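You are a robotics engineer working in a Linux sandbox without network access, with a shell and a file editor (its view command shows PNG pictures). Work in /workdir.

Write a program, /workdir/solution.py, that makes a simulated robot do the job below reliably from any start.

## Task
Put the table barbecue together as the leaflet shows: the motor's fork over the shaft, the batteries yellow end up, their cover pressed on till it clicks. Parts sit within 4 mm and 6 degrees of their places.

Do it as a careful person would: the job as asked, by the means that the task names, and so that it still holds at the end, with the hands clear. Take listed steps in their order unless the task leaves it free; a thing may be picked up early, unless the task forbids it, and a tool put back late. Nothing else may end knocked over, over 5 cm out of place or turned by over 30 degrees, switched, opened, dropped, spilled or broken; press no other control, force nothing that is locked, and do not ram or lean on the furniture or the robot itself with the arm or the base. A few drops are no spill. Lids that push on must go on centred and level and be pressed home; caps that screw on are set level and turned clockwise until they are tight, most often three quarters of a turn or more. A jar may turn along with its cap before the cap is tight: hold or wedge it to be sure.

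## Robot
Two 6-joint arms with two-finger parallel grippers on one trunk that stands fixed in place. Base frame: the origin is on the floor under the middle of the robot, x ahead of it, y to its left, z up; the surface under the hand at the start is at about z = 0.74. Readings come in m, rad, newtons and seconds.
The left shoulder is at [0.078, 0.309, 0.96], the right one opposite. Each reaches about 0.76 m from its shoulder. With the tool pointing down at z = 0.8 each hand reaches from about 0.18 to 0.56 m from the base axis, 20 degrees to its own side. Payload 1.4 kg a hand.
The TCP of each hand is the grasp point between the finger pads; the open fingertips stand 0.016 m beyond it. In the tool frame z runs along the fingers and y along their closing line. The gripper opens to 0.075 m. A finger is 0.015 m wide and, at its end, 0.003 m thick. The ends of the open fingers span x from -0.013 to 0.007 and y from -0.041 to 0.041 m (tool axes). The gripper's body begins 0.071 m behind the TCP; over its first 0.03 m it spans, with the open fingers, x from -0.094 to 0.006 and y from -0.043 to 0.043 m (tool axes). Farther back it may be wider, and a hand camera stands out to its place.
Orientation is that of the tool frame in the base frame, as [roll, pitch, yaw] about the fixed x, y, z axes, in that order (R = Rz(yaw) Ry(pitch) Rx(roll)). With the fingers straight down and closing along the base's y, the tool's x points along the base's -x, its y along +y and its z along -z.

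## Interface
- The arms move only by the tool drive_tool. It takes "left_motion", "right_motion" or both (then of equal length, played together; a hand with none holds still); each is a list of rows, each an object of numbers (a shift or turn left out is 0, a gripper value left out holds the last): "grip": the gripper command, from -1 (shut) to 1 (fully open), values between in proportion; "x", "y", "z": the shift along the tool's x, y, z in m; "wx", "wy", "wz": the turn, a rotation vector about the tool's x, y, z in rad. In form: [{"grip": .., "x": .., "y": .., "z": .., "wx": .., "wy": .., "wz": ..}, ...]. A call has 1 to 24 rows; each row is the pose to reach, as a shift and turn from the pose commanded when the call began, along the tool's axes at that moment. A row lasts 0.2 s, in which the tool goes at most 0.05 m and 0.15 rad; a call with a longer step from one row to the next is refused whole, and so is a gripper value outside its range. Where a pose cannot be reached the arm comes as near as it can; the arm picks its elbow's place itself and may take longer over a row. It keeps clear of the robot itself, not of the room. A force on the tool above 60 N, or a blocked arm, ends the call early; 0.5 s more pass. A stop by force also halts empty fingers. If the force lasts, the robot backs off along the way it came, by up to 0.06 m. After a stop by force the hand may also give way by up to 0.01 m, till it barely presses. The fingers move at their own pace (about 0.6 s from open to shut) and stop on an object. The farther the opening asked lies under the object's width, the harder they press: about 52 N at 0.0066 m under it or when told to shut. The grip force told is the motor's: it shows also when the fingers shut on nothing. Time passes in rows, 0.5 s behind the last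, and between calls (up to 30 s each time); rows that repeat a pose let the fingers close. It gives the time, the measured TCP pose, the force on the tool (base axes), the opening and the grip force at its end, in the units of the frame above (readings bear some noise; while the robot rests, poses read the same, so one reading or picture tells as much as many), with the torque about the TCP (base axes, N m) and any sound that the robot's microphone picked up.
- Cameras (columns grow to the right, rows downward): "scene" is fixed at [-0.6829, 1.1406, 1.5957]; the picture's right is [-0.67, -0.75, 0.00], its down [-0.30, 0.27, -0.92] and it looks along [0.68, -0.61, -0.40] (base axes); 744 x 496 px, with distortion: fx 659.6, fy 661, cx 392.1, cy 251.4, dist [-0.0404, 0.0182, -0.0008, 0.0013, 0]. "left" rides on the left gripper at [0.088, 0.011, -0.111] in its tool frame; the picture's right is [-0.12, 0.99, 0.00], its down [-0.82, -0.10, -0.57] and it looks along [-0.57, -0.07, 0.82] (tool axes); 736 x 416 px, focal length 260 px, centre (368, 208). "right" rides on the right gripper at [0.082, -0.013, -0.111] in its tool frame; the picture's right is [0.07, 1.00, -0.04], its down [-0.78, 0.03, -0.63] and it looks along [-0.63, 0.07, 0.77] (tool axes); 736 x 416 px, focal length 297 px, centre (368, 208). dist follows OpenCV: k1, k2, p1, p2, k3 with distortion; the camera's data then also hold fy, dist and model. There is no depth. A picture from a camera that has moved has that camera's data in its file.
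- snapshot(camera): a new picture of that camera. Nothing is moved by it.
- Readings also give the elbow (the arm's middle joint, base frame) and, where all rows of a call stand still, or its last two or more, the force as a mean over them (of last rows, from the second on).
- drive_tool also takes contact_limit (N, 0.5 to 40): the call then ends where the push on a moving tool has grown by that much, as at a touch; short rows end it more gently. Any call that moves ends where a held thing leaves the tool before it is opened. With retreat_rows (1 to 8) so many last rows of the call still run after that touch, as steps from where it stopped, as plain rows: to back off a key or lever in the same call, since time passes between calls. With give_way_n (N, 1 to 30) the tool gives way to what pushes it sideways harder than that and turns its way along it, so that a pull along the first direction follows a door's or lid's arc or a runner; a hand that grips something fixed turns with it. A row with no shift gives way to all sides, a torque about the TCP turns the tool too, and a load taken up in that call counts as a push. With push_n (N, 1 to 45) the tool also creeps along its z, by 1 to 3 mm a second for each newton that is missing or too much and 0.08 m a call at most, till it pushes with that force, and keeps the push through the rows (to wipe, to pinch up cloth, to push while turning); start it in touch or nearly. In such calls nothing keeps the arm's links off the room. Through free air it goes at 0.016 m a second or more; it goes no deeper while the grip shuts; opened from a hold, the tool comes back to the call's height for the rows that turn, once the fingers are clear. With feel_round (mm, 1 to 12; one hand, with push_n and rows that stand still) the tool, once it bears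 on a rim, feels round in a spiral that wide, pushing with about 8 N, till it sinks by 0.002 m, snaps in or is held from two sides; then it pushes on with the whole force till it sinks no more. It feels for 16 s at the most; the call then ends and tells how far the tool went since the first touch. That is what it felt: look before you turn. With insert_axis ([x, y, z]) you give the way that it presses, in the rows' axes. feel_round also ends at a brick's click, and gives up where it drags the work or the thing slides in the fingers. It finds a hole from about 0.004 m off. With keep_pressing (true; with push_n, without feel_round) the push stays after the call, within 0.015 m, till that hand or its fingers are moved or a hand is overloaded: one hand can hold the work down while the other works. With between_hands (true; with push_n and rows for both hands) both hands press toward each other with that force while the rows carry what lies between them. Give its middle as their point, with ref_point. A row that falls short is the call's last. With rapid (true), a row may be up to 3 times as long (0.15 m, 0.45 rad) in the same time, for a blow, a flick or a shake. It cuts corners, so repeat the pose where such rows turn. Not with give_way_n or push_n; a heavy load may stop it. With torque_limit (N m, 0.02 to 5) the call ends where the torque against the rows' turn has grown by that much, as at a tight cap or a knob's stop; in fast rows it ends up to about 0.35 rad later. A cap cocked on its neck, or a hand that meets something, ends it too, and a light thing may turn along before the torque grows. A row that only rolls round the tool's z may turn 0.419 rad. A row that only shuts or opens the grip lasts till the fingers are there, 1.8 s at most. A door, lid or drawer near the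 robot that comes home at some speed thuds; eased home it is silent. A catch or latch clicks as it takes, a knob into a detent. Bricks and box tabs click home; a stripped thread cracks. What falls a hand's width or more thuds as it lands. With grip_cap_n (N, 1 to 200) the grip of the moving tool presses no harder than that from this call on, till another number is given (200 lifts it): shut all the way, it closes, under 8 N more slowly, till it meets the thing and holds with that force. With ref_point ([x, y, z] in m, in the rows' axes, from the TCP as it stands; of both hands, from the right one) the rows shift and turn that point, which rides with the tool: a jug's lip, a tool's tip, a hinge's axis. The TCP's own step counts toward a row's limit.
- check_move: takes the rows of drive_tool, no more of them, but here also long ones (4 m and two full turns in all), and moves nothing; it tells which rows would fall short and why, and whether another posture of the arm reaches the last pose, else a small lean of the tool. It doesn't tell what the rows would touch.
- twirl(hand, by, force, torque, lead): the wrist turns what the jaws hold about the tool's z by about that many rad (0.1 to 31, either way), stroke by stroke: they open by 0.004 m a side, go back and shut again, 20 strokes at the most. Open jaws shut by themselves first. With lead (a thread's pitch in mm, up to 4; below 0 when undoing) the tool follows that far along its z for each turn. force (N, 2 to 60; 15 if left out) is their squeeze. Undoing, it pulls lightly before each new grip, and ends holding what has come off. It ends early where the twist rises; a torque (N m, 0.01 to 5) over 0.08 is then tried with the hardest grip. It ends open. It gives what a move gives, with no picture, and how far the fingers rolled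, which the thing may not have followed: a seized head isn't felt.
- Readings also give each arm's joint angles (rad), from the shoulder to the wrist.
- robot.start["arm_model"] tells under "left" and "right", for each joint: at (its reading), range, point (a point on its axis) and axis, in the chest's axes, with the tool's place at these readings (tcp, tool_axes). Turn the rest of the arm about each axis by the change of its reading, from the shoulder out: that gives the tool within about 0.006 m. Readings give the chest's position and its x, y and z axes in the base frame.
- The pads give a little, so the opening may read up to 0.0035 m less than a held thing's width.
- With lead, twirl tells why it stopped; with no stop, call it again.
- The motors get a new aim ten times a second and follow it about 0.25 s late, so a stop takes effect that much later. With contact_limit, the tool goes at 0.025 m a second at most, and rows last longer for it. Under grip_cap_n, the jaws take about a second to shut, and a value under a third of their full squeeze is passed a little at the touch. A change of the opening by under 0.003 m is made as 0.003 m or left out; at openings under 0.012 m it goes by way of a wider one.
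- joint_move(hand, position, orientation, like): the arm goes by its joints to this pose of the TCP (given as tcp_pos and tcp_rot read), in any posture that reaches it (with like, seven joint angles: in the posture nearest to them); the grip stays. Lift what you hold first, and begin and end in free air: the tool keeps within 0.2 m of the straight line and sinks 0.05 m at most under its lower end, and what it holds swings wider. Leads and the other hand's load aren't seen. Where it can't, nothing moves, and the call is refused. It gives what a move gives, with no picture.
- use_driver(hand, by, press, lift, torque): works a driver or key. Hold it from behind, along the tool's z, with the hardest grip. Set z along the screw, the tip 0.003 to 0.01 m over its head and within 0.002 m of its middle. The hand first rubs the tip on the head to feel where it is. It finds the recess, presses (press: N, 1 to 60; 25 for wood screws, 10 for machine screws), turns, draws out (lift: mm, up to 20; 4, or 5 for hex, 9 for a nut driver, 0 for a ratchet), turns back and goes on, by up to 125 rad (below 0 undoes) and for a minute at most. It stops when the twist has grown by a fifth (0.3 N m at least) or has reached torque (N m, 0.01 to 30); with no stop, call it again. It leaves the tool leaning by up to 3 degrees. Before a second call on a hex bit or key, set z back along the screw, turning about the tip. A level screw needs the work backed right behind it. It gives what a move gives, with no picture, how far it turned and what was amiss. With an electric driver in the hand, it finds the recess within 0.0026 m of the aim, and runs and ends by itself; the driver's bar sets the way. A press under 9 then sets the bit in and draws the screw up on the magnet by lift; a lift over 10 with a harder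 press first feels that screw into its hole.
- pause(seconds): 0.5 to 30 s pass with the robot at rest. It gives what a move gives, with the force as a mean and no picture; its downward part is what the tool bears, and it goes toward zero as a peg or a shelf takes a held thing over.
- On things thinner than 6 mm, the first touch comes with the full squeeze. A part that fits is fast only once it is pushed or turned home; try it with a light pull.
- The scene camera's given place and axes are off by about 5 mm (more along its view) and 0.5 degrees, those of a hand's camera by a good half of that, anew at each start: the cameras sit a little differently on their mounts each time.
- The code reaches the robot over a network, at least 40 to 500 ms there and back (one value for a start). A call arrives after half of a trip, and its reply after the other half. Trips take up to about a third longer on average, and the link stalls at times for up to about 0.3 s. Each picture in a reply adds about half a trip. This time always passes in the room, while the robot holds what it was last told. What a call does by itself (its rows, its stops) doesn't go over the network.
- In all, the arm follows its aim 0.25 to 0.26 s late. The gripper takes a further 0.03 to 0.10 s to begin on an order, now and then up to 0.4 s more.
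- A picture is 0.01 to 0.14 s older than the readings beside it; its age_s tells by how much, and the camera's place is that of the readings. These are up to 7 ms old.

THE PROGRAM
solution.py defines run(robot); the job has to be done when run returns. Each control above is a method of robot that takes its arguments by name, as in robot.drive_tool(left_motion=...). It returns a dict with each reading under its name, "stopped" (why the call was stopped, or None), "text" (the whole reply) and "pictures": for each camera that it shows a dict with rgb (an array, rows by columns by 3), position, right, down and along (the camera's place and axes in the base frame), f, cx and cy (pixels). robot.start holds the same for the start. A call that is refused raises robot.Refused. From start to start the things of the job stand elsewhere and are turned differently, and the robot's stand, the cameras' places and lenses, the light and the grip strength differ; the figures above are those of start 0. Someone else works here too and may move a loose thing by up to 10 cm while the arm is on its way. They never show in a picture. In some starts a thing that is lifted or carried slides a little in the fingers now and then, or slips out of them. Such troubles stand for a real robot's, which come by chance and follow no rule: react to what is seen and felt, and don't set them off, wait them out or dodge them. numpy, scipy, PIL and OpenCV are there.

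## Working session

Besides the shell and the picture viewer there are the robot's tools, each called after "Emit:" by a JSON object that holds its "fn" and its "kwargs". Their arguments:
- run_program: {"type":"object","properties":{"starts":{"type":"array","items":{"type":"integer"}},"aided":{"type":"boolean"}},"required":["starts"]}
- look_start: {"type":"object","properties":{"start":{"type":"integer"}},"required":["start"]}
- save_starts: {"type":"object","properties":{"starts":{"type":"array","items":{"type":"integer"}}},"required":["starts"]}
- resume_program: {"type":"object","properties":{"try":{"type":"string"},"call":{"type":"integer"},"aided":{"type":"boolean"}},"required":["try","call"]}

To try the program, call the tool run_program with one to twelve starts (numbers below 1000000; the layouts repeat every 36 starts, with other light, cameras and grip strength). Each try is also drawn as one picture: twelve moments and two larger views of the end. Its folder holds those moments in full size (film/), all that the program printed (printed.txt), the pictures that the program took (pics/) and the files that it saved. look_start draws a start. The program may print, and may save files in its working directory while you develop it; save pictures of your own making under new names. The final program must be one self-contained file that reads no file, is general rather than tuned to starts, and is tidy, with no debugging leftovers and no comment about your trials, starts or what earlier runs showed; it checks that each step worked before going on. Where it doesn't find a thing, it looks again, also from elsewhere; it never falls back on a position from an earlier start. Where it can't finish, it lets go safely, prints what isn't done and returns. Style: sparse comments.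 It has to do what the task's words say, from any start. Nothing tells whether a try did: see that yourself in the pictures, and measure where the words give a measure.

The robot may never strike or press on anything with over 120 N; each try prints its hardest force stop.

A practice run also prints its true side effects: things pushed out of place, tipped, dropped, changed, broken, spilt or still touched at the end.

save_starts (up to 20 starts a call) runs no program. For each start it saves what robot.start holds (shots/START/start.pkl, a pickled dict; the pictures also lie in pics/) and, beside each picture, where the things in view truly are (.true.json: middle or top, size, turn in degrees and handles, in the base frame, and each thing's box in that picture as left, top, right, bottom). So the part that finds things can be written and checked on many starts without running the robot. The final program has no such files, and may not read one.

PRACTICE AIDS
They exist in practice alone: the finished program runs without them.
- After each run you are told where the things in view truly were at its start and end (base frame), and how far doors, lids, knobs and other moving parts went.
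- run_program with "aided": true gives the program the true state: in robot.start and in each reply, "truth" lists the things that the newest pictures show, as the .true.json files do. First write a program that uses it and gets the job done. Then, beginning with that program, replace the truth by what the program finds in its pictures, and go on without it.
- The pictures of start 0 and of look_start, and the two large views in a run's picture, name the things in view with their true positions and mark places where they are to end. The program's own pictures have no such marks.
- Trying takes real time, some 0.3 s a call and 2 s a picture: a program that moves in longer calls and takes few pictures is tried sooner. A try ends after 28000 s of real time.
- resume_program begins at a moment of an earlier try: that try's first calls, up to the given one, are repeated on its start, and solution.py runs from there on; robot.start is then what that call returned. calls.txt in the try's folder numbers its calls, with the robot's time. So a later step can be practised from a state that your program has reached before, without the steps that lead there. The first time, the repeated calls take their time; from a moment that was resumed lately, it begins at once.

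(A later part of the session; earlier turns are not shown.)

```bash
cd /workdir && cat src/b_parts.py && cat dev/r7.py dev/r6.py && cat dev/md.py
```

```text
from a_geom import *  # build: drop


# ---------------------------------------------------------------- the kit, at its nominal size

SIDES = (1, -1)
NOTCHES, SLOTS = np.outer((38.5, 46), np.arange(6) - 2.5)
TROUGH_FLOOR = np.transpose(combinations(np.arange(-100, 101, 25), np.arange(-50, 51, 25), 45)) * MM


def trough_solids():
    solids = walls(-120.6, 120.6, -72.3, 72.3, 45.4, 109.2, 2.8)
    solids += [box(-117.8, 117.8, -69.5, 69.5, 45.4, 47.7)]
    for sx in SIDES:
        for sy in SIDES:
            solids += [box(sx * 72.4, sx * 101.4, sy * 77.4, sy * 80.3, 79.5, 109.2),
                       box(sx * 72.4, sx * 75.4, sy * 72.3, sy * 77.4, 79.5, 109.2),
                       box(sx * 98.4, sx * 101.4, sy * 72.3, sy * 77.4, 79.5, 109.2),
                       rod((sx * 112.7, sy * 52.7, 45.4), (sx * 112.7, sy * 82.6, 2), 3.7,
                           rims=(0, 0)),
                       box(sx * 105.9, sx * 119.5, sy * 72.9, sy * 86.6, 0, 1)]
        ends = sx * 120.6, sx * 126.5
        pin = sx * 123.4, 113.8
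        solids += [rod((sx * 112.7, -78.6, 3), (sx * 112.7, 78.6, 3), 3, rims=(0, 0)),
                   box(*ends, 48.3, 121.3, 88.2, 106.9),
                   prism([(85.1, 106.9), (92.6, 106.9), (92.6, 114.2), (90, 119), (85.1, 119)],
                         0, *ends),
                   prism([(121.3, 106.9), (100.6, 106.9), (100.6, 114.2), (103.2, 119),
                          (121.3, 119)], 0, *ends),
                   rod((*pin, 119), (*pin, 158), 2.9, rims=(0, 0)),
                   rod((*pin, 148), (*pin, 150), 7.6),
                   rod((*pin, 158), (*pin, 165), 2.9, 1.2, rims=(0, 1))]
    solids += walls(139.1, 181.4, 60.9, 132, 67.9, 84.2, 2.95)
    return solids + [box(142, 178.5, 63.8, 129.1, 67.9, 71.3), box(120.6, 139.1, 59, 70, 61.6, 71.3)]


def grate_solids():
    """Most of the bars have no edges, lest they be taken for their neighbours."""
    bars = [box(x - 2.6, x + 2.6, -65.5, 65.5, 6.5, 9.8) for x in np.linspace(-111, 111, 14)]
    for bar in bars[1:4] + bars[5:9] + bars[10:-1]:
        bar.edges = bar.edges[:0]
    return ([box(-16.5, 16.5, -3.7, 3.7, 9.8, 39.8), box(-20.7, 20.7, -5.5, 5.5, 39.8, 54.4)]
            + [box(-113.5, 113.5, s * 53.1, s * 58.7, 0, 6.5) for s in SIDES] + bars)


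def rest_solids():
    def flank(x, side):
        return [(x + side * 3.4, 20), (x + side * 3.4, 29), (x + side * 8.2, 36.9)]

    teeth = [flank(a, 1) + flank(b, -1)[::-1] for a, b in zip(NOTCHES, NOTCHES[1:])]
    teeth += [flank(s * NOTCHES[-1], s) + [(s * 120.3, 36.9), (s * 120.3, 20)] for s in SIDES]
    return ([box(-120.3, 120.3, -1.7, 1.7, 0, 20)] + [prism(t, 1, -1.7, 1.7) for t in teeth]
            + [box(s * 76, s * 97.4, -1.7, 1.7, -27.2, 0) for s in SIDES])


def rest_rack_solids():
    return ([box(-105.7, 105.7, -43.4, 43.4, 0, 5.7), box(-105.7, 105.7, -18.6, 18.6, 5.7, 21.8)]
            + [box(-105.7, 105.7, s * 23.9, s * 43.4, 5.7, 21.8) for s in SIDES])


def turned(*sections):
    """Round sections along x, each as its two ends, their radii and which rims are sharp."""
    return [rod((a, 0, 0), (b, 0, 0), ra, rb, rims) for a, b, ra, rb, *rims in sections]


def shaft_solids():
    return turned((-137.7, -117, 2.5, 2.5, 1, 0), (-117, -113.5, 5, 6.05, 1, 0),
                  (-113.5, 113.5, 6.05, 6.05, 0, 0), (113.5, 117, 6.05, 5, 0, 1),
                  (117, 137.7, 2.5, 2.5, 0, 1))


def cradle_solids():
    solids = [box(-96.3, 96.3, -17.3, 17.3, 0, 4.6)]
    for s in SIDES:
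        solids += [box(s * 74.2, s * 89.4, -17.3, 17.3, 4.6, 14.1)]
        solids += [box(s * 74.2, s * 89.4, t * 7.7, t * 17.3, 14.1, 21.9) for t in SIDES]
    return solids


def motor_solids():
    return ([box(-17.2, 17.2, -31.5, 31.5, 0.6, 65), box(-27.8, -17.2, -8.6, 8.6, 44.5, 46.7)]
            + [box(-27.8, -17.2, s * 4.6, s * 8.6, 33, 44.5) for s in SIDES],
            rims(13, (0, 15.2, 65.1), (0, -15.2, 65.1)))


def battery_solids():
    return ([rod((0, 0, 0.2), (0, 0, 45.6), 12.3, rims=(1, 0)),
             rod((0, 0, 45.6), (0, 0, 46.5), 12.3, 11.4, rims=(0, 1))], rims(12.3, (0, 0, 32.3)))


def cover_solids():
    mouth = box(-17.8, 17.8, -32.2, 32.2, 0.1, 1).corners[:4]
    return [box(-20.6, 20.6, -35, 35, 0.2, 28.7)], [ring_edges(mouth)]


def spit_solids():
    return turned((-135.7, -120, 6.6, 8.7, 1, 0), (-120, -85, 8.7, 9.6, 0, 0),
                  (-85, -55.8, 9.6, 7, 0, 1), (-55.8, -41.7, 6.7, 6.7, 0, 1),
                  (-41.7, 119, 2.2, 2.2, 0, 0), (119, 131.8, 4.3, 4.3, 1, 0),
                  (131.8, 135.7, 12.8, 12.8, 1, 1))


def spit_rack_solids():
    blocks = list(zip([-143.9, *(SLOTS + 4)], [*(SLOTS - 4), 143.9]))
    return ([box(s * 57.5, s * 72.8, -143.9, 143.9, 0, 21.2) for s in SIDES]
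            + [box(s * 57.5, s * 72.8, *block, 21.2, 26.3) for s in SIDES for block in blocks]
            + [box(-57.5, 57.5, s * 129.7, s * 143.9, 0, 8.9) for s in SIDES])


def guard_solids():
    knob = [rod((0, 0, 2.8), (0, 0, 11.2), 5.2, rims=(1, 0)),
            rod((0, 0, 11.2), (0, 0, 23.2), 9.4, rims=(1, 0)),
            rod((0, 0, 23.2), (0, 0, 24.6), 9.4, 8, rims=(0, 1))]
    return [box(-133.7, 133.7, -20.1, 20.1, 0, 2.5)] + knob, rims(3.8, (123.3, 0, 2.5), (-123.3, 0, 2.5))


def leaflet_solids(size):
    """A board that leans back over its foot. Only the board has edges."""
    wedge = prism(size * np.array([(0, 1), (150, 261), (200, 0)]), 1, -210 * size, 210 * size)
    wedge.edges = ring_edges(wedge.corners[[0, 1, 4, 3]])
    return [wedge]


def rims(radius, *centres):
    return [ring_edges(circle(centre, UP, radius)) for centre in centres]


DOWN = np.diag([-1.0, 1.0, -1.0])
ALONG, ACROSS, AROUND = (0, 180), (90, -90), range(0, 360, 15)
ROLLS = (0, 12, -12, 25, -25, 40, -40)
RESCUE = 4.5  # the cost of a hold that is meant for fallen parts
PITCHES = (-30, -15, 0, 10, 20, 30, 40, 47, 52, 56, 60)
FLAT, ALL_ROUND = range(46, 68, 2), range(-180, 180, 15)


def holds(point, headings, width, cost=0.0, pitches=PITCHES, lean=0):
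    return [(*point, heading, pitch, width, cost, lean) for heading in headings for pitch in pitches]


def tip_holds(back, height, headings, width, cost):
    """Holds that fall short of a part's middle, for parts at the very end of the arm's reach."""
    return [row for heading in headings
            for row in holds(rz(heading * DEG) @ (-back, 0, height), [heading], width, cost, FLAT)]


class Holds:
    """Ways to grip a kind of part: the pads' middle, the tool's axes, the width and a cost."""

    def __init__(self, families):
        rows = np.reshape(sum(families, []), (-1, 8))
        heading, pitch, width, cost, lean = rows[:, 3:].T
        self.points, self.widths = rows[:, :3] * MM, width * MM
        self.axes = rx(lean * DEG) @ rz(heading * DEG) @ ry(-pitch * DEG) @ DOWN
        self.costs = cost + ((pitch / 40) ** 2 - pitch.clip(None, 0) / 40).clip(None, 2.5)
        self.usual = (heading % 45 == 0) & (pitch % 10 == 0) & (cost < 1.1)
        self.rows = rows  # dev


class Kind:
    """A kind of thing. `yaws` and `rolls` are the turns that leave it the same, `twins` those that
    nearly do, and `lies` those that it can rest in. `lift` and `entry` tell how deep it sits in its
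    rack and in its seat, `slack` how loosely, and `play` how far the jaws open past it. It counts
    as seen when the share `plain` of its edges is found."""

    def __init__(self, name, shape, yaws=ALONG, rolls=(0,), twins=(), lies=(np.eye(3),), holds=(),
                 lift=10, entry=0, slack=(1, 1), play=14, plain=0.4):
        self.name, self.shape, self.holds, self.plain = name, shape, Holds(holds), plain
        roll, yaw = combinations(rolls, yaws)
        self.turns, self.period = pose(rz(yaw * DEG) @ rx(roll * DEG)), 2 * np.pi / len(yaws)
        self.turn_costs = (roll != 0) * (2 + np.abs(roll) / 30)
        middle = shift(z=shape.middle[2])
        self.twins = [middle @ pose(twin) @ inv(middle) for twin in twins]
        self.lies = [pose(lie, -(shape.corners @ lie[2]).min() * UP) for lie in lies]
        self.lift, self.entry, self.play = lift * MM, entry * MM, play * MM
        self.slack = np.multiply(slack, MM)


QUARTER = np.pi / 2
TROUGH = Kind("trough", Shape(trough_solids()), (0,), play=9, plain=0.35, holds=(
    [holds((x, s * 70.9, 93), ALONG, 2.5, abs(x) / 150) for s in SIDES for x in (-45, 0, 45)]
    + [holds((t * 87, s * 74.9, 95), ALONG, 10.8, 0.7) for s in SIDES for t in SIDES]
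    + [holds((s * 119.2, y, 93), ACROSS, 2.5, 0.4) for s in SIDES for y in (-30, 15)]))
GRATE = Kind("grate", Shape(grate_solids()), entry=62, slack=(4, 4), plain=0.33,
             holds=[holds((0, 0, 46), ALONG, 11.6), holds((0, 0, 46), ACROSS, 42.4, 0.6),
                    holds((0, 0, 48), ACROSS, 42.4, 1, (-22, -8))])
REST = Kind("spit rest", Shape(rest_solids()), lies=[rx(QUARTER)], lift=22, entry=27, play=8, plain=0.3,
            holds=[holds((x, 0, 19), ALONG, 3.3, abs(x) / 60) for x in (-38.5, 0, 38.5)]
            + [holds((x, -s * 6, 18.45), ALONG, 37, RESCUE + abs(x) / 60, [0], s * 90)
               for x in (-38.5, 0, 38.5) for s in SIDES])
SHAFT = Kind("worm shaft", Shape(shaft_solids(), ragged=0.08), rolls=ROLLS, lift=14, entry=11, slack=(3, 1.4),
             play=9, plain=0.28,
             holds=[holds((x, 0, 2), ALONG, 13.4, abs(x) / 35 + 0.4 * (lean == 0), lean=lean)
                    for x in (-40, 0, 40) for lean in (0, -8)]
             + [holds((s * 80, 0, 2), ALONG, 13.4, RESCUE) for s in SIDES])
MOTOR = Kind("motor", Shape(*motor_solids(), 1.5), (0,), twins=[rz(np.pi), rx(np.pi), ry(np.pi)],
             lies=[rx(k * QUARTER) for k in range(4)] + [ry(QUARTER), ry(-77 * DEG)], entry=12.5,
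             holds=[holds((0, 0, 50), ALONG, 63.4), holds((0, 0, 58), ACROSS, 34.6, 0.4),
                    holds((0, 0, 33), ALONG, 63.4, RESCUE, ALL_ROUND),
                    holds((0, 0, 16), ACROSS, 34.6, RESCUE, [p for p in ALL_ROUND if abs(p) > 80])])
BATTERY = Kind("battery", Shape(*battery_solids(), 1.5), AROUND, twins=[ry(np.pi)],
               lies=[ry(k * QUARTER) for k in range(3)], entry=29.5,
               holds=[holds((0, 0, 40), AROUND, 25), tip_holds(4, 44, (0, 5, 10), 25, 2),
                      holds((0, 0, 27), [0], 25, RESCUE, ALL_ROUND)])
COVER = Kind("battery cover", Shape(*cover_solids(), 1.5), twins=[rx(np.pi)],
             lies=[np.eye(3), rx(QUARTER), ry(QUARTER)], entry=28,
             holds=[holds((0, 0, 17), ACROSS, 41.6), holds((0, 0, 21), ALONG, 70.5, 3),
                    tip_holds(14, 21, ACROSS, 41.6, 1.5), tip_holds(26, 22, ACROSS, 41.6, 2.5),
                    tip_holds(14, 22, ALONG, 70.5, 4.5),
                    holds((0, 0, 14.5), ACROSS, 41.6, RESCUE, ALL_ROUND),
                    holds((-16, 0, 14.5), [0], 28.7, RESCUE, (70, 90, 110), 90),
                    holds((-16, 0, 14.5), [0], 28.7, RESCUE, (70, 90, 110), -90)])
SPIT = Kind("spit", Shape(spit_solids()), (0,), ROLLS, lift=14, entry=17, slack=(3, 1.2), play=6,
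            holds=[holds((x, 0, 0), ALONG, 3.8, x / 100) for x in (0, 35)]
            + [holds((-80, 0, 0), ALONG, 18, 1), holds((80, 0, 0), ALONG, 3.8, RESCUE)])
GUARD = Kind("cog guard", Shape(*guard_solids()), lies=[np.eye(3), rx(116 * DEG)], entry=16, slack=(3.4, 2),
             holds=[holds((0, 0, 17), AROUND, 19.2), tip_holds(4, 21, AROUND, 19.2, 2)])
REST_RACK = Kind("rack of the rests", Shape(rest_rack_solids()))
CRADLE = Kind("cradle of the shaft", Shape(cradle_solids()))
SPIT_RACK = Kind("rack of the spits", Shape(spit_rack_solids()), (0,))
LEAFLETS = [Kind("leaflet", Shape(leaflet_solids(size), step=6), (0,), plain=0.72)
            for size in np.arange(0.86, 1.15, 0.02)]

# What each rack holds, where, and how loosely.
STOCK = {REST_RACK: [(REST, (0, s * 21.2, 31.8), sigmas(2, 1.5, 0.5, 3, 0.2, 0.4)) for s in SIDES],
         CRADLE: [(SHAFT, (0, 0, 21.9), sigmas(2, 0.8, 0.5, 0, 0.2, 0.4))],
         SPIT_RACK: [(SPIT, (-37.9, y, 23.5), sigmas(2, 1.2, 0.7, 0, 0.3, 0.6)) for y in SLOTS]}

# The leaflet's steps, with each part's seat in the trough's axes: its place and its turn.
STEPS = ([(GRATE, (0, 0, 47.7), 0)]
         + [(REST, (0, s * 74.85, 110.5), 0) for s in SIDES]
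         + [(SHAFT, (0.8, 96.6, 110.6), 0), (MOTOR, (160.25, 96.45, 72.1), 0)]
         + [(BATTERY, (160.25, 96.45 + s * 15.2, 107.6), 0) for s in SIDES]
         + [(COVER, (160.25, 96.45, 131), 0)]
         + [(SPIT, (x, -38.7, 133.6), 90) for x in NOTCHES[::-1]]
         + [(GUARD, (0, 113.8, 150.6), 0)])
def drop(job,arm,h):
    t=arm.held; arm.move(job.within_reach(arm,shift(z=h)@arm.aim),.02); w=arm.width; arm.held=None
    arm.jaws(max(w+.005,.0125)); arm.held=t
def middle(t): return apply(t.body[1],t.kind.shape.middle)
def true_of(t):
    T=[x for x in truths().get(t.kind.name.split()[-1],[])]
    return min(T,key=lambda x:norm(x['centre']-middle(t)))
def run(robot):
    tap=Tap(robot); R=[]
    try:
        job=Job(tap); job.take_stock(); rng=np.random.default_rng(int(robot.start['left_tcp_pos'][0]*1e4))
        for step in (1,int(rng.integers(8,14)),3,4,5,7,14):
            t=job.parts[step]; P=[]
            for a in job.arms:
                c,l=job.pick_costs(a,t); c=c+t.kind.holds.costs; P.append((c.min(),a,c.argmin(),l[c.argmin()]))
            c,arm,h,l=min(P,key=lambda p:p[0]); p0=middle(t)
            if c>3: continue
            try:
                job.take(arm,t,h,l); H=rng.uniform(.01,.09); drop(job,arm,H); job.take_in(Lost(t)); dump_state(job); n=len(LOG)-1; job.act()
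                x=true_of(t); e=middle(t)-x['centre']
                R.append(f"{t.kind.name.split()[-1][:3]}#{n} h{H*1000:.0f} d{norm((x['centre']-p0)[:2])*1000:.0f} z{(x['centre'][2]-job.level)*1000:.0f} t{x['tilt']}/{np.degrees(np.arccos(t.at[2,2])):.0f} e{norm(e)*1000:.0f} c{job.taking(t):.0f}")
            except Trouble as e: R.append(f'{t.kind.name}#{len(LOG)} {str(e)[-14:]}'); job.missing.clear(); arm.held=None
        dump_state(job)
    except Exception: say(traceback.format_exc()[-500:])
    NOTES[:]=[';'.join(R)]; finish()
def run(robot):
    tap=Tap(robot)
    try:
        job=load_state(tap,RUN,CALL)
        for t in job.things: t.pulls=getattr(t,'pulls',0)
        job.take_stock=lambda:0; job.__dict__.pop('take_stock'); Job.take_stock=lambda s:0
        act=Job.act; Job.act=lambda s:len(s.done)<UNTIL and len(LOG)<globals().get('MOST',300) and act(s)
        job.work()
    except Exception: say(traceback.format_exc()[-500:])
    finish()
# md.py layout steps count: mock of recovering a part that lies somewhere on the table
from mock import *
import mock
n=int(sys.argv[1]); job=setup(n); rng=np.random.default_rng(n)
for step in map(int,sys.argv[2].split(',')):
    while len(job.done)<step or any(a.held for a in job.arms) or step and not job.docked: job.act()
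    for a in job.arms: job.park(a)
    t=job.parts[step]; line=np.linspace(t.at[:2,3],job.seat(step)[:2,3],10); job.bring_trough=lambda s:False
    for i in range(int(sys.argv[3])):
        k=(i+1)%len(t.kind.lies); lie=job.lying(t.kind.lies[k]); S=pose(rz(rng.uniform(0,7,20000)),np.c_[np.tile(line,(2000,1))+rng.normal(size=(20000,2))*np.linspace(.01,.2,20000)[:,None],np.full(20000,job.level)]); S=S[(least_on(job.free_map([x.body for x in job.things if x is not t]),S,footprint(apply(lie,t.kind.shape.probes)))>.008)&(S[:,0,3]>.22)][0]@lie
        t.attach(job.table,S,STANDING); t.fallen=True; t.tried.clear(); job.done.discard(step); EV.clear(); job.bad=2; t0=time.time(); p=t.at[:2,3],round(yaw_of(S@inv(lie))/DEG)
        try:
            for _ in range(14):
                if step in job.done: break
                try: job.act()
                except Trouble as e: job.take_in(e)
        except Trouble: EV.append('FAIL %s %s'%([np.isfinite(job.pick_costs(a,t)[0]).sum().item() for a in job.arms],[np.isfinite(job.seat_costs(a,step)[t.kind.holds.rows[:,6]>4.4]).sum().item() for a in job.arms]))
        builtins.print(n,step,'lie',k,*p,f'{time.time()-t0:.0f}s',*EV,flush=True)
        for a in job.arms: a.held=None
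        job.suppose_seated(step); job.done.add(step); t.fallen=False; job.bad=0
```

```bash
cd /workdir && cat src/e_room.py; cat /tmp/st.py
```

```text
from d_arm import *  # build: drop


# ---------------------------------------------------------------- seeing and moving in the room

TRUNK = Shape([box(-150, 148, -430, 430, 830, 897), box(-90, 50, -60, 60, 0, 1700)]
              + [rod((60, s * 300, 897), (60, s * 300, 1000), 52) for s in SIDES], step=100)
STANDING = sigmas(1, 1, 0.3, 0.15, 0.15, 1)
PUSHED = sigmas(7, 7, 0, 0, 0, 4)
RATTLED = sigmas(1, 1, 0.3, 0.7, 0.2, 0.4)
JOLTED = sigmas(2, 2, 3, 2, 2, 2)


class Room:
    """The things on the table as the cameras see them, and the arms among them."""

    def __init__(self, robot):
        self.robot, self.belief, self.things = robot, Belief(), []
        self.table = Frame(self.belief, None, shift(z=0.74), sigmas(0, 0, 8, 0, 0, 0))
        self.arms = [Arm(robot, self.belief, side) for side in HANDS]
        self.scene, self.unknown = None, 0.0

    @property
    def scale(self):
        return self.belief.scale

    @property
    def level(self):
        return self.table.at[2, 3]

    def other(self, arm):
        return self.arms[arm is self.arms[0]]

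    def all(self, kind):
        return [thing for thing in self.things if thing.kind is kind]

    def add(self, kind, at, deviations):
        """Takes note of a thing on the table, and of what it holds if it is a rack."""
        thing = Thing(kind, self.table, inv(self.table.at) @ at, deviations)
        self.things += [thing] + [Thing(part, thing, shift(*np.multiply(place, MM * self.scale)), loose)
                                  for part, place, loose in STOCK.get(kind, ())]
        return thing

    # seeing

    def look(self, arm=None):
        """A new picture from a hand, or from the scene camera, without the robot in it."""
        name = arm.side if arm else "scene"
        picture = self.robot.snapshot(camera=name)["pictures"][name]
        if arm:
            arm.stand_at(camera_pose(picture) @ inv(arm.mount))
        elif self.scene is None:
            self.scene = Frame(self.belief, None, camera_pose(picture), sigmas(8, 8, 8, .5, .5, .5))
        frame = arm.camera if arm else self.scene
        view = View(picture, frame.at)
        view.frame, view.reading = frame, arm and arm.reading
        if arm:
            gripper = gripper_shape(arm.width)
            if arm.finger_views < 4 and arm.width > 0.05 and not arm.held:
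                self.find_fingers(arm, view, gripper)
            for hull in gripper.hulls:
                view.blank(apply(arm.at, hull), 16 if hull[:, 2].max() < -0.05 else 3)
        for hull in TRUNK.hulls:
            view.blank(hull)
        for seen in [self.other(arm)] if arm else self.arms:
            centres, radii, _ = seen.balls(seen.angles, seen.width)
            upper = np.linspace(*seen.links(seen.angles)[0][:2], 7)
            view.blank_balls(np.r_[centres, upper], np.r_[radii, [0.04] * 7] + 0.012)
        return view

    def find_fingers(self, arm, view, gripper):
        """The fingers' outline tells how the camera truly sits on the hand."""
        slope = arm.slope() - lever(arm.at[:3, 3] - view.eye) @ arm.camera.slope()
        noise = np.diag(sigmas(0.3, 0.3, 0.3, 0.3, 0.3, 0.3) ** 2)
        fit = fit_shape(view, gripper, arm.at, slope @ self.belief.spread @ slope.T + noise, 1)
        if fit.over(0.4):
            self.accept(view, arm, fit, slope, noise)
            arm.finger_views += 1

    def restored(self, view):
        """The view, with its camera placed by all that is known now."""
        if view.reading is not None:
            view.frame.parent.stand_at(view.reading)
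        view.camera = view.frame.at
        return view

    def expect(self, view, thing):
        """How the thing's pose in the picture follows from the states, and the picture's noise."""
        self.restored(view)
        sight = thing.at[:3, 3] - view.eye
        slope = thing.slope() - lever(sight) @ view.frame.slope()
        slope[:3, 0] -= sight
        blur = 0.1 * MM + 0.25 * norm(sight) / view.f
        return slope, np.diag([blur] * 3 + [blur / thing.kind.shape.extent] * 3) ** 2

    def accept(self, view, frame, fit, slope, noise):
        surprise = twist_between(frame.at, fit.at)
        noise = noise + np.diag(np.repeat(0.08 * norm(surprise.reshape(2, 3), axis=1), 3)) ** 2
        self.belief.update(slope, noise, fit.information, fit.information @ surprise + fit.pull)
        view.camera = view.frame.at

    def whole(self, thing, riders):
        into = inv(thing.body[1])
        return thing.kind.shape.joined([(t.kind.shape, into @ t.body[1]) for t in riders])

    def fit(self, view, thing, tries=20, doubt=np.zeros(6)):
        """Fits a thing, and with the trough the parts that sit snugly on it."""
        slope, noise = self.expect(view, thing)
        extra = both(thing.parent.at[:3, :3]) * doubt
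        spread = slope @ self.belief.spread @ slope.T + noise + extra @ extra.T
        snug = [t for t in self.things
                if thing.kind is TROUGH and t.kind in (REST, MOTOR, COVER) and t.rides_on(thing)]
        others = [t.body for t in self.things if t is not thing and t not in snug]
        return fit_shape(view, self.whole(thing, snug), thing.at, spread, self.scale, others, tries)

    def observe(self, view, thing, doubt=None, tries=20):
        """Corrects the belief by the thing's edges. With `doubt` it may have moved that far.
        Tells whether the thing was seen, or None if the picture cannot show it."""
        fit, plain = self.fit(view, thing, tries), thing.kind.plain
        if fit.length < 50:
            return None
        for widening, least in ((1, plain), (2.5, plain + 0.12)) if doubt is not None else ():
            moved = self.fit(view, thing, 100 if fit.score > 0.55 else 500, widening * doubt)
            if (moved.over(max(least, fit.score + 0.02 + 15 / fit.length))
                    and moved.evidence > 1.1 * fit.evidence):
                thing.loosen(widening * doubt)
                fit = moved
            if fit.over(plain):
                break
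        if fit.over(plain):
            self.accept(view, thing, fit, *self.expect(view, thing))
        return fit.over(plain)

    def track(self, view, thing):
        """Observes a thing that may have moved a little, and first what it rests on."""
        doubt = PUSHED + JOLTED * thing.fallen
        if thing.parent in self.arms:
            if thing.kind is SHAFT:  # seen along its length, it does not show a slide
                return self.observe(view, thing)
            self.mind_slide(view, thing, -0.012 * UP)
            doubt = sigmas(2, 0.2, 2, 0.3, 0.16 / thing.kind.shape.extent, 0.3)
        elif isinstance(thing.parent, Thing):
            self.track(view, thing.parent)
            doubt = RATTLED
        thing.loosen(0.05 * doubt)
        return self.observe(view, thing, doubt)

    def evidence(self, views, thing, poses, tries, doubt=np.zeros(6)):
        """How well the pictures bear out each of some poses of a thing."""
        before, gains = thing.local, []
        for thing.local in inv(thing.parent.at) @ poses:
            gains.append(sum(self.fit(view, thing, tries, doubt).evidence for view in views))
        thing.local = before
        print('  slide', np.array(gains).round())  # dev
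        return np.array(gains)

    def choose(self, views, thing, poses, tries, doubt=np.zeros(6)):
        """Moves a thing to the one of the poses that the pictures bear out clearly better, if any."""
        choices = inv(thing.parent.at) @ [thing.at, *poses]
        gains = self.evidence(views, thing, [thing.at, *poses], tries, doubt)
        gains[0] += 12 + 0.05 * abs(gains[0])
        thing.local = choices[gains.argmax()]
        return gains.argmax()

    def mind_offset(self, views, thing):
        """Notes how far a long part lies from the middle of its rack."""
        offsets = np.arange(-24, 25, 4) * MM
        gains = self.evidence(views, thing, thing.at @ shift(offsets), 10) + 40 * (offsets == 0)
        thing.local = thing.local @ shift(np.average(offsets, weights=np.exp((gains - gains.max()) / 20)))

    def mind_slide(self, view, thing, way, tries=4):
        """Notes how far along a way the thing has slid, if it has."""
        z = thing.at[2, 3]  # dev
        if self.choose([view], thing, pose(position=np.linspace(way / 8, way, 8)) @ thing.at, tries):
            note(f'slid{(z - thing.at[2, 3]) / MM:.0f}')  # dev
            thing.loosen(sigmas(0.7, 0, 1, 0, 0.5, 0))

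    def mind_jolt(self, views, thing):
        """Notes if a thing lies askew, or beside where it is thought to be."""
        poses = [self.fit(view, thing, 200, widening * JOLTED).at for view in views for widening in (1, 2.5)]
        if self.choose(views, thing, poses, 10, JOLTED / 4):
            thing.loosen(JOLTED)

    def mind_twins(self, views, thing):
        """Turns a thing round in the belief if the pictures show it the other way round."""
        def evidence(view, local):
            thing.local = local
            if thing.kind is not BATTERY:
                return self.fit(view, thing).evidence
            ends = apply(thing.body[1], [[0, 0, 0.039], [0, 0, 0.008]])
            axis, sight = thing.at[:3, 2], unit(self.restored(view).eye - ends[0])
            facing = sight - axis * (axis @ sight)
            yellow = view.lab()[view.index(view.project(ends + 0.012 * unit(facing))[0])][:, 2]
            return (yellow[0] - yellow[1]) * view.shows(ends).all() * (norm(facing) > 0.4)

        doubted = thing.kind is BATTERY or thing.fallen
        choices = [thing.local @ twin for twin in [np.eye(4)] + thing.kind.twins
                   if doubted or twin[2, 2] > 0]
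        if len(choices) > 1:
            gains = np.array([sum(evidence(view, local) for view in views) for local in choices])
            print('  twins', thing.kind.name, gains)  # dev
            gains[0] += 12
            thing.local = choices[gains.argmax()]

    # moving

    def gap(self, centres, radii, bodies):
        """The least distance of each set of balls from the table and the bodies."""
        gaps = centres[..., 2] - self.level - self.unknown + 0.003 * (radii < 0.002)
        for shape, placement in bodies:
            gaps = np.minimum(gaps, shape.distance(apply(inv(placement), centres), radii + 0.025))
        return (gaps - radii).min(-1)

    def clearance(self, arm, angles, width, load=None, ignore=()):
        """For each posture, the least gap between the arm with its load and everything else."""
        centres, radii, tool = arm.balls(angles, width)
        own = np.arange(len(radii) - 7)
        least = (TRUNK.distance(centres, radii + 0.05) - radii)[..., own[:-3]].min(-1) - 0.022
        if load is not None:
            own = np.r_[own, len(radii) + np.arange(len(load))]
            centres = np.concatenate([centres, apply(tool, load)], -2)
            radii = np.r_[radii, np.zeros(len(load))]
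        bodies = [t.body for t in self.things if t is not arm.held and t not in ignore]
        least = np.minimum(least, self.gap(centres, radii, bodies + [(TRUNK, np.eye(4))]))

        shoulder, elbow = np.split(arm.links(angles)[0][..., :2, :], 2, -2)
        offsets, along = centres[..., own, :] - shoulder, unit(elbow - shoulder)
        nearest = (offsets * along).sum(-1, keepdims=True).clip(0, 0.264) * along
        return np.minimum(least, (norm(offsets - nearest, axis=-1) - radii[own] - 0.04).min(-1))

    def load_of(self, arm):
        return arm.held and apply(arm.held.local, arm.held.kind.shape.probes * self.scale)

    def gap_between_arms(self, arm, angles):
        def balls(one, at):
            centres, radii, tool = one.balls(at, one.width)
            big = (radii > 0.008) | (np.arange(len(radii)) % 6 == 0)
            load = np.zeros((0, 3)) if one.held is None else self.load_of(one)[::4]
            return (np.concatenate([centres[..., big, :], apply(tool, load)], -2),
                    np.r_[radii[big], np.full(len(load), 0.01)])

        other = self.other(arm)
        (a, ra), (b, rb) = balls(arm, angles), balls(other, other.angles)
        return (norm(a[..., None, :] - b, axis=-1) - ra[:, None] - rb).min((-1, -2))

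    def detours(self, arm, goal):
        """Paths of joint angles to a pose: the straight one, then up, over and down, ever wider."""
        ends = np.array([arm.command, arm.reading_for(goal)])
        legs = arm.joints_for(shift(z=np.arange(0, 0.4, 0.0125)) @ ends[:, None])[0]
        legs[:, 1:] = legs[:, 1:].clip(*INNER_LIMITS)
        level = np.rint((ends[:, 2, 3].max() - ends[:, 2, 3]) / 0.0125).astype(int)
        shapes = [((0, 0), 0)] + [(level + rise, 0) for rise in range(0, 16, 3)]
        chance = np.random.default_rng(0)
        for width in np.linspace(0.1, 0.6, 150):
            bulge = width * (chance.normal(size=6) - [0, 0.5, 0.8, 0, 0, 0])
            shapes.append((chance.integers(0, level + 10), bulge))
        for (up, down), bulge in shapes:
            first, last = legs[0, :up + 1], legs[1, :down + 1][::-1]
            count = int((np.abs(first[-1] - last[0]) + 3 * np.abs(bulge)).max() / 0.04) + 2
            share = np.linspace(0, 1, count)[1:-1, None]
            over = first[-1] + share * (last[0] - first[-1]) + np.sin(np.pi * share) * bulge
            path = np.r_[first, over.clip(*INNER_LIMITS), last]
            outward = ((arm.links(path)[0][:, 3] - arm.foot) * rz(path[:, 0])[..., 0]).sum(1)
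            if outward.min() > min(0.09, *outward[[0, -1]]) - 0.01:
                yield path

    def route(self, arm, goal):
        """The first path that keeps clear of everything, or else the one that does so best."""
        best = -1, None
        for path in self.detours(arm, goal):
            gaps = np.minimum(self.clearance(arm, path, arm.width, self.load_of(arm)),
                              self.gap_between_arms(arm, path) - 0.02)
            gone = np.r_[0, np.cumsum(norm(np.diff(path, axis=0), axis=1))]
            wanted = np.minimum(np.minimum(gaps[0] + 0.02 * gone, 0.02),
                                gaps[-1] + 0.02 * (gone[-1] - gone)) - 0.002
            share = ((gaps + 0.003) / (wanted.clip(0) + 0.003))[gaps < wanted].min(initial=1)
            if share > best[0]:
                best = share, path
            if share > 0.85:
                break
        if -1 < best[0] < 0.8: self.tight(arm, *best)  # dev
        return best[1] if best[0] > 0.45 else None

    def travel(self, arm, goal, opening=None):
        path = self.route(arm, goal)
        if path is None:
            raise Trouble(f"the {arm.side} arm finds no free way")
        arm.follow(path, pace=0.6 if arm.held else 0.85)
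        if not arm.in_step or norm(arm.miss[:3]) > (0.012 if arm.held else 0.005):
            arm.fall_in_step()
        if opening is not None and abs(opening - arm.width) > 0.004:
            arm.jaws(opening)

    def leanings(self, arm, tools):
        """The poses, leant ever more from or toward the shoulder."""
        leans = np.array([0, 0.05, -0.05, 0.1, -0.1, 0.2, -0.2, 0.35])
        axis = np.cross(tools[..., :3, 3] - arm.foot, UP)
        return nudged(tools, np.multiply.outer(leans, np.concatenate([0 * axis, unit(axis)], -1)))

    def within_reach(self, arm, tool):
        tools = self.leanings(arm, tool)
        return tools[np.argmax(arm.solve(tools)[1].clip(None, 0.01))]

    def stand_off(self, arm, tool, distance, opening):
        """A pose about that far behind the given one, in reach and with room for the jaws."""
        if distance < 0.01:
            return shift(z=distance) @ tool
        back, up = combinations(distance * np.array([1, 0.7, 0.4]), distance * np.arange(5) / 3)
        tools = self.leanings(arm, shift(z=up) @ tool @ shift(z=-back)).reshape(-1, 4, 4)
        angles, spare = arm.solve(tools)
        cost = (norm(twist_between(tools[0], tools) * np.repeat([1, 0.15], 3), axis=1)
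                + 20 * (distance / 6 - self.clearance(arm, angles, opening)).clip(0)
                + 20 * (0.03 - spare).clip(0))
        return tools[cost.argmin()]

    def hover(self, arm, tool):
        """Stands the open hand off from a pose, so that its camera sees what is there."""
        self.travel(arm, self.stand_off(arm, tool, 0.06, 0.065), 0.065)

    def park(self, arm):
        angles = np.array([np.sign(arm.foot[1]) * 0.7, 0.1, -0.1, -0.2, 0, 0])
        if np.abs(arm.angles - angles).max() > 0.25:
            self.travel(arm, arm.links(angles)[2])

    def visit(self, arm, target, heading, elevation, distance):
        """Brings a hand's camera to look at a point, as nearly as it can from the given side."""
        radial = np.arctan2(*(target - arm.foot)[1::-1])
        yaw, pitch, far = combinations(radial + np.arange(-2.1, 2.2, 0.3), np.arange(-0.3, 1.3, 0.2),
                                       (1, 1.25, 1.5, 2, 2.6, 3.4))
        axes = rz(yaw) @ ry(-pitch) @ DOWN
        sight = arm.mount[:3, :3] @ rx(0.25)[:, 2]
        tools = pose(axes, target - axes @ arm.mount[:3, 3] - distance * far[:, None] * (axes @ sight))
        cost = norm(axes @ sight - rz(heading) @ ry(elevation)[:, 0], axis=1) + 0.6 * far
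        angles, spare = arm.solve(tools)
        order = [k for k in np.argsort(cost) if spare[k] > 0.06][:60]
        free = (self.clearance(arm, angles[order], WIDEST, self.load_of(arm)) > 0.024) \
            & (self.gap_between_arms(arm, angles[order]) > 0.045)
        if not free.any():
            raise Trouble(f"the {arm.side} camera has no place to look from")
        self.travel(arm, tools[order][free][0], None if arm.held else WIDEST)
        return self.look(arm)
import sys,os,pickle,cv2,glob
sys.path.insert(0,'/workdir'); import solution; from solution import *
P=builtins.print
run=sys.argv[1]; S=pickle.load(open(f'/workdir/runs/{run}/states.pkl','rb'))
for call in [k for k in S if int(sys.argv[2].split(':')[0])<=k<=int(sys.argv[2].split(':')[1])]:
    job=load_state(None,run,call); step=min(set(range(15))-job.done); t=job.parts[step]
    c=[job.pick_costs(a,t)[0]+t.kind.holds.costs for a in job.arms]
    P(call,t.kind.name,t.fallen,(apply(t.body[1],t.kind.shape.middle)*1000).round(),'z',t.at[:3,2],'x',t.at[:3,0],[(int(np.isfinite(x).sum()),round(float(x.min()),1)) for x in c])
```

```bash
cd /workdir && cat src/f_find.py | sed -n '150,274p'; cat dev/ed.py; cat dev/mock.py | head -80
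```

```text
        weights = np.sqrt([fit.length for fit in fits])
        shares = weights * [fit.score for fit in fits] / (weights.sum() + 4)
        return shares.sum(), nudged(at, twist_between(at, fits[shares.argmax()].at) * (doubt > 0))

    def occupied(self, kind, at):
        """Whether a known thing of that kind already stands at the pose."""
        return any((kind.shape.distance(apply(inv(thing.at) @ at, kind.shape.probes), 0.01) < 0.006).mean() > 0.6
                   for thing in self.all(kind))

    def find(self, views, kind, shape, poses, fallen=False, likely=()):
        """The pose that is borne out best by all the pictures, with its score. The farther it is
        from the likely ones, the less that counts."""
        known, results = self.all(kind) if fallen else self.things, []
        doubt = np.repeat([0.002, 0.003 / shape.extent], 3) * [1, 1, fallen, fallen, fallen, 1]
        found = list(self.candidates(views, known, shape, poses, doubt, 20 if fallen else 10))
        for at, merit in found + [(at, found[0][1]) for at in likely]:
            score, at = self.appraise(views, shape, at, doubt)
            away = min((norm(at[:3, 3] - other[:3, 3]) for other in likely), default=0.15)
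            score = (score - 0.25 * (away - 0.15)) * (not self.occupied(kind, at))
            results.append((score + 0.3 * merit, score, at))
        self.results = results  # dev
        print('  find', kind.name, max(results, key=lambda r: r[0])[2][:3, 3] * 1000, np.array(sorted([r[:2] for r in results])[::-1][:4]).ravel(), np.array([r[1] for r in results[len(found):]]))  # dev
        return max(results, key=lambda result: result[0])[1:]

    def confirm(self, views, thing, tries=40):
        probes = apply(thing.body[1], thing.kind.shape.probes)
        shares = np.array([self.restored(view).shows(probes).mean() for view in views])
        views = [views[k] for k in np.argsort(-shares) if shares[k] > 0.4]
        views = [view for view in views if self.observe(view, thing, tries=tries)]
        self.mind_twins(views, thing)
        for part in self.things * (thing.kind in STOCK):
            if part.parent is thing:
                self.mind_offset(views[:8], part)
                print('  racked', part.kind.name, part.local[:3, 3] / MM / self.scale)  # dev

    def find_trough(self, views):
        """The arms' faults are not known yet, so each picture is searched by itself."""
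        fits = [(view, self.trial_fit(view, TROUGH.shape, at, PUSHED, 150)) for view in views
                for at, _ in self.candidates([view], [], TROUGH.shape,
                                             self.places(TROUGH, heights=(-0.03, 0, 0.03)), PUSHED / 3, 3)]
        view, fit = max(fits, key=lambda one: one[1].score * one[1].length / (one[1].length + 500))
        if fit.over(TROUGH.plain):
            at = pose(rz(yaw_of(fit.at)), (*fit.at[:2, 3], self.level))
            trough = self.add(TROUGH, at, STANDING + 8 * PUSHED)
            self.accept(view, trough, fit, *self.expect(view, trough))
            self.confirm(views, trough, 300)
        return fit.over(TROUGH.plain)

    def find_leaflet(self, views):
        """The leaflet's size is its own. A few sizes are searched for, then those near to each."""
        results = []
        for kinds in np.reshape(LEAFLETS, (3, 5)):
            at = self.find(views, kinds[2], kinds[2].shape, self.places(kinds[2]))[1]
            results += [(*self.appraise(views, kind.shape, at, PUSHED, 60), kind) for kind in kinds]
        score, at, kind = max(results, key=lambda result: result[0])
        print('  leaflet', np.array([r[0] for r in results]), at[:3, 3])  # dev
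        if score > kind.plain:
            self.add(kind, at, STANDING)
        return score > kind.plain

    def find_new(self, views, kind, fallen=False):
        if kind is TROUGH or kind in LEAFLETS:
            return self.find_trough(views) if kind is TROUGH else self.find_leaflet(views)
        shape = kind.shape.joined([(part.shape, shift(*np.multiply(place, MM)))
                                   for part, place, _ in STOCK.get(kind, ())])
        poses = self.landings(kind, (0, 0), 2) if fallen else self.places(kind)
        score, at = self.find(views, kind, shape, poses, fallen)
        if score < kind.plain - 0.04:
            return False
        thing = self.add(kind, at, STANDING + PUSHED + JOLTED * fallen)
        thing.fallen = fallen
        self.confirm(views, thing)
        return True

    def survey(self):
        """Finds the whole kit. Where a thing does not show, it looks again from elsewhere."""
        asides = [0.2, -0.2]
        views = self.look_round()
        for kind in KIT:
            while not (self.find_new(views, kind)
                       or not asides and len(kind.lies) > 1 and self.find_new(views, kind, True)):
                if not asides and kind in LEAFLETS:
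                    break
                if not asides:
                    raise Trouble(f"the {kind.name} is not to be found")
                note(f'again:{kind.name}')  # dev
                views = views[-13:] + self.look_round(asides.pop())

    def search(self, thing, likely):
        """Looks for a thing around where it was, and then all over the table."""
        group, kind = [t for t in self.things if t.rides_on(thing)], thing.kind
        shape, centre = self.whole(thing, [t for t in group if t is not thing]), thing.at[:3, 3]
        centre = np.r_[centre[:2], self.level + 0.03]
        for arm in self.arms:
            if arm.at[2, 3] < self.level + 0.2:
                self.travel(arm, self.within_reach(arm, shift(z=self.level + 0.21 - arm.at[2, 3]) @ arm.at))
        self.things = [t for t in self.things if t not in group]
        self.unknown = kind.shape.high[2] * (not thing.fallen)
        try:
            views = self.look_at(centre, 0.32, (0.8, 0, -0.8))
            for radius, margin in ((0.22, 0.08), (2, 0), (2, -0.04)):
                finds = []
                for fallen in {thing.fallen, thing.fallen or len(kind.lies) > 1}:
                    poses = (self.landings(kind, centre, min(radius, 0.6)) if fallen
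                             else self.places(kind, centre=centre, radius=radius))
                    finds.append((*self.find(views, kind, shape, poses, fallen, likely), fallen))
                score, at, fallen = max(finds, key=lambda found: found[0] - 0.1 * found[2])
                if score > kind.plain + margin:
                    thing.fallen = fallen
                    break
                views = views[:3] + self.look_round(0.2 * (len(views) > 3))
            else:
                raise Trouble(f"the {kind.name} is not to be found")
        finally:
            self.things, self.unknown = self.things + group, 0.0
        note(f'found{(twist_between(thing.at, at) / sigmas(1, 1, 1, 1, 1, 1)).round().astype(int)}')  # dev
        thing.attach(self.table, at, STANDING + PUSHED + 2 * JOLTED * thing.fallen)
        self.confirm(views, thing)
        if thing.fallen:
            thing.loosen(JOLTED)
            self.confirm(self.look_at(thing.at[:3, 3], 0.2), thing, 200)
        if kind in (SHAFT, SPIT):
            thing.local = thing.local @ pose(rx(-np.arctan2(*thing.at[2, 1:3])))
        elif kind is BATTERY and abs(thing.at[2, 2]) < 0.9:
            thing.local = thing.local @ pose(rz(np.arctan2(*thing.at[2, 1::-1])))
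def sub(f,*pairs):
    f='/workdir/'+f; s=open(f).read()
    for a,b in zip(pairs[::2],pairs[1::2]):
        if isinstance(a,tuple):
            assert s.count(a[0])==1,(a[0],s.count(a[0])); i=s.index(a[0]); j=s.index(a[1],i+1) if a[1] else len(s); s=s[:i]+b+s[j:]
        else:
            assert s.count(a)==1,(a,s.count(a)); s=s.replace(a,b)
    open(f,'w').write(s)
# kinematic mock: runs the planning of the whole job on true layouts. mock.py 0,1,2 [seed for displaced things]
import re,sys,time,glob,pickle,builtins,traceback,os
os.environ['OMP_NUM_THREADS']=os.environ['OPENBLAS_NUM_THREADS']='1'
sys.path.insert(0,'/workdir/dev')
import truth
for f in sorted(glob.glob('/workdir/src/*.py'))+['/workdir/dev/hook.py']:
    exec(compile(''.join(l if '# build: drop' not in l else '\n' for l in open(f)),f,'exec'))
LEAF=pickle.load(open('/workdir/dev/leaf.pkl','rb'))
class Mock:
    class Refused(Exception): pass
    def __init__(s,n): s.start=truth.start(n); s.r={k:v for k,v in s.start.items() if k!='pictures'}; s.r.update(stopped=None,text=''); s.rows=0; s.gap=1; s.gw=0
    def put(s,side,M): s.r[side+'_tcp_pos']=M[:3,3].tolist(); s.r[side+'_tcp_rot']=Rotation.from_matrix(M[:3,:3]).as_euler('xyz').tolist()
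    def drive_tool(s,**k):
        for arm in s.job.arms:
            side=arm.side; rows=k.get(side+'_motion')
            if not rows: continue
            M=pose(Rotation.from_euler('xyz',s.r[side+'_tcp_rot']).as_matrix(),s.r[side+'_tcp_pos'])
            P=M@nudged(np.eye(4),np.array([[0]*6]+[[r[c] for c in('x','y','z','wx','wy','wz')] for r in rows],float)); d=twist_between(P[:-1],P[1:])
            assert norm(d[:,:3],axis=1).max()<.05 and norm(d[:,3:],axis=1).max()<.15,d
            sp=arm.joints_for(P)[1].min()
            if sp<0: EV.append(f'REACH{sp:.2f}')
            s.put(side,P[-1]); s.rows+=len(rows)+3
            if 'grip' in rows[0]: s.r[side+'_gripper_width']=max(s.gw,(rows[0]['grip']+1)/2*.075)
        return dict(s.r,heard='click')
    def joint_move(s,**k): return dict(s.r)
EV=[]
class MJob(Job):
    def look(s,arm=None): return None
    def track(s,v,t): return True
    def mind_twins(s,v,t): pass
    def mind_slide(s,*a): pass
    def mind_jolt(s,*a): pass
    def observe(s,*a): return True
    def take_stock(s): pass
    def take_in(s,e):
        EV.append(f'<{e}>'); super().take_in(e); s.bad=getattr(s,'bad',0)+1
        if s.bad>2: raise Trouble('')
    def grasp(s,arm,t,h):
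        s.robot.gw=t.kind.holds.widths[h]*s.scale
        EV.append(f"{t.kind.name.split()[-1][:2]}{arm.side[0].upper()}{round(np.degrees(np.arccos(-(t.at[:3,:3]@t.kind.holds.axes[h])[2,2].clip(-1,1))))}"+'*'*int(t.kind.holds.rows[h,6]>1.1))
        super().grasp(arm,t,h); s.robot.gw=0
    def pull(s,t):
        a=t.at; r=super().pull(t); EV.append(f'pull{norm(t.at[:3,3]-a[:3,3])*100:.0f}' if r else 'nopull'); return r
    def set_down(s,*a,**k): super().set_down(*a,**k); EV[-1]='('+EV[-1]+')'
    def drag(s,p):
        r=super().drag(p); t=s.trough.at; EV[-1]=f'[{EV[-1]} {t[0,3]:.2f},{t[1,3]:.2f},{yaw_of(t)/DEG:.0f}]'
        if 0 in s.done: s.parts[0].local=s.seat_on_trough(0)@shift(.003,.002)
        return r
def setup(n):
    m=Mock(n); job=m.job=MJob(m); T={'leaflet':LEAF[n%36]}
    for t in truth.things(n): T.setdefault(t['name'].split()[-1],[]).append(t)
    from_truth(job,T); assign(job); return job
def displace(job,t,rng):
    o=footprint(t.kind.shape.probes*job.scale); fm=job.free_map([x.body for x in job.things if not x.rides_on(t)])
    for _ in range(200):
        a=rng.uniform(0,6.28); d=rng.uniform(.05,.1); M=shift(d*np.cos(a),d*np.sin(a))@t.at@pose(rz(rng.uniform(-.3,.3)))
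        if least_on(fm,M[None],o)[0]>.01 and M[0,3]>.22: t.local=inv(job.table.at)@M; return
if __name__=='__main__':
    V=os.environ.get('V')
    if not V: say=print
    for n in (range(36) if sys.argv[1]=='all' else range(0,36,2) if sys.argv[1]=='even' else range(1,36,2) if sys.argv[1]=='odd' else map(int,sys.argv[1].split(','))):
        t0=time.time(); EV.clear()
        try:
            job=setup(n); step=0
            if len(sys.argv)>2: displace(job,job.trough,np.random.default_rng([n,int(sys.argv[2])])); job.mark_table()
            job.work()
        except Trouble as e: EV.append(f'FAIL {e}')
        except Exception: EV.append(traceback.format_exc()[-600:])
        builtins.print(n,f'{time.time()-t0:.0f}s',re.sub(r'(sp[LR]\d+ ){6}','SP ',' '.join(EV)),flush=True)
```

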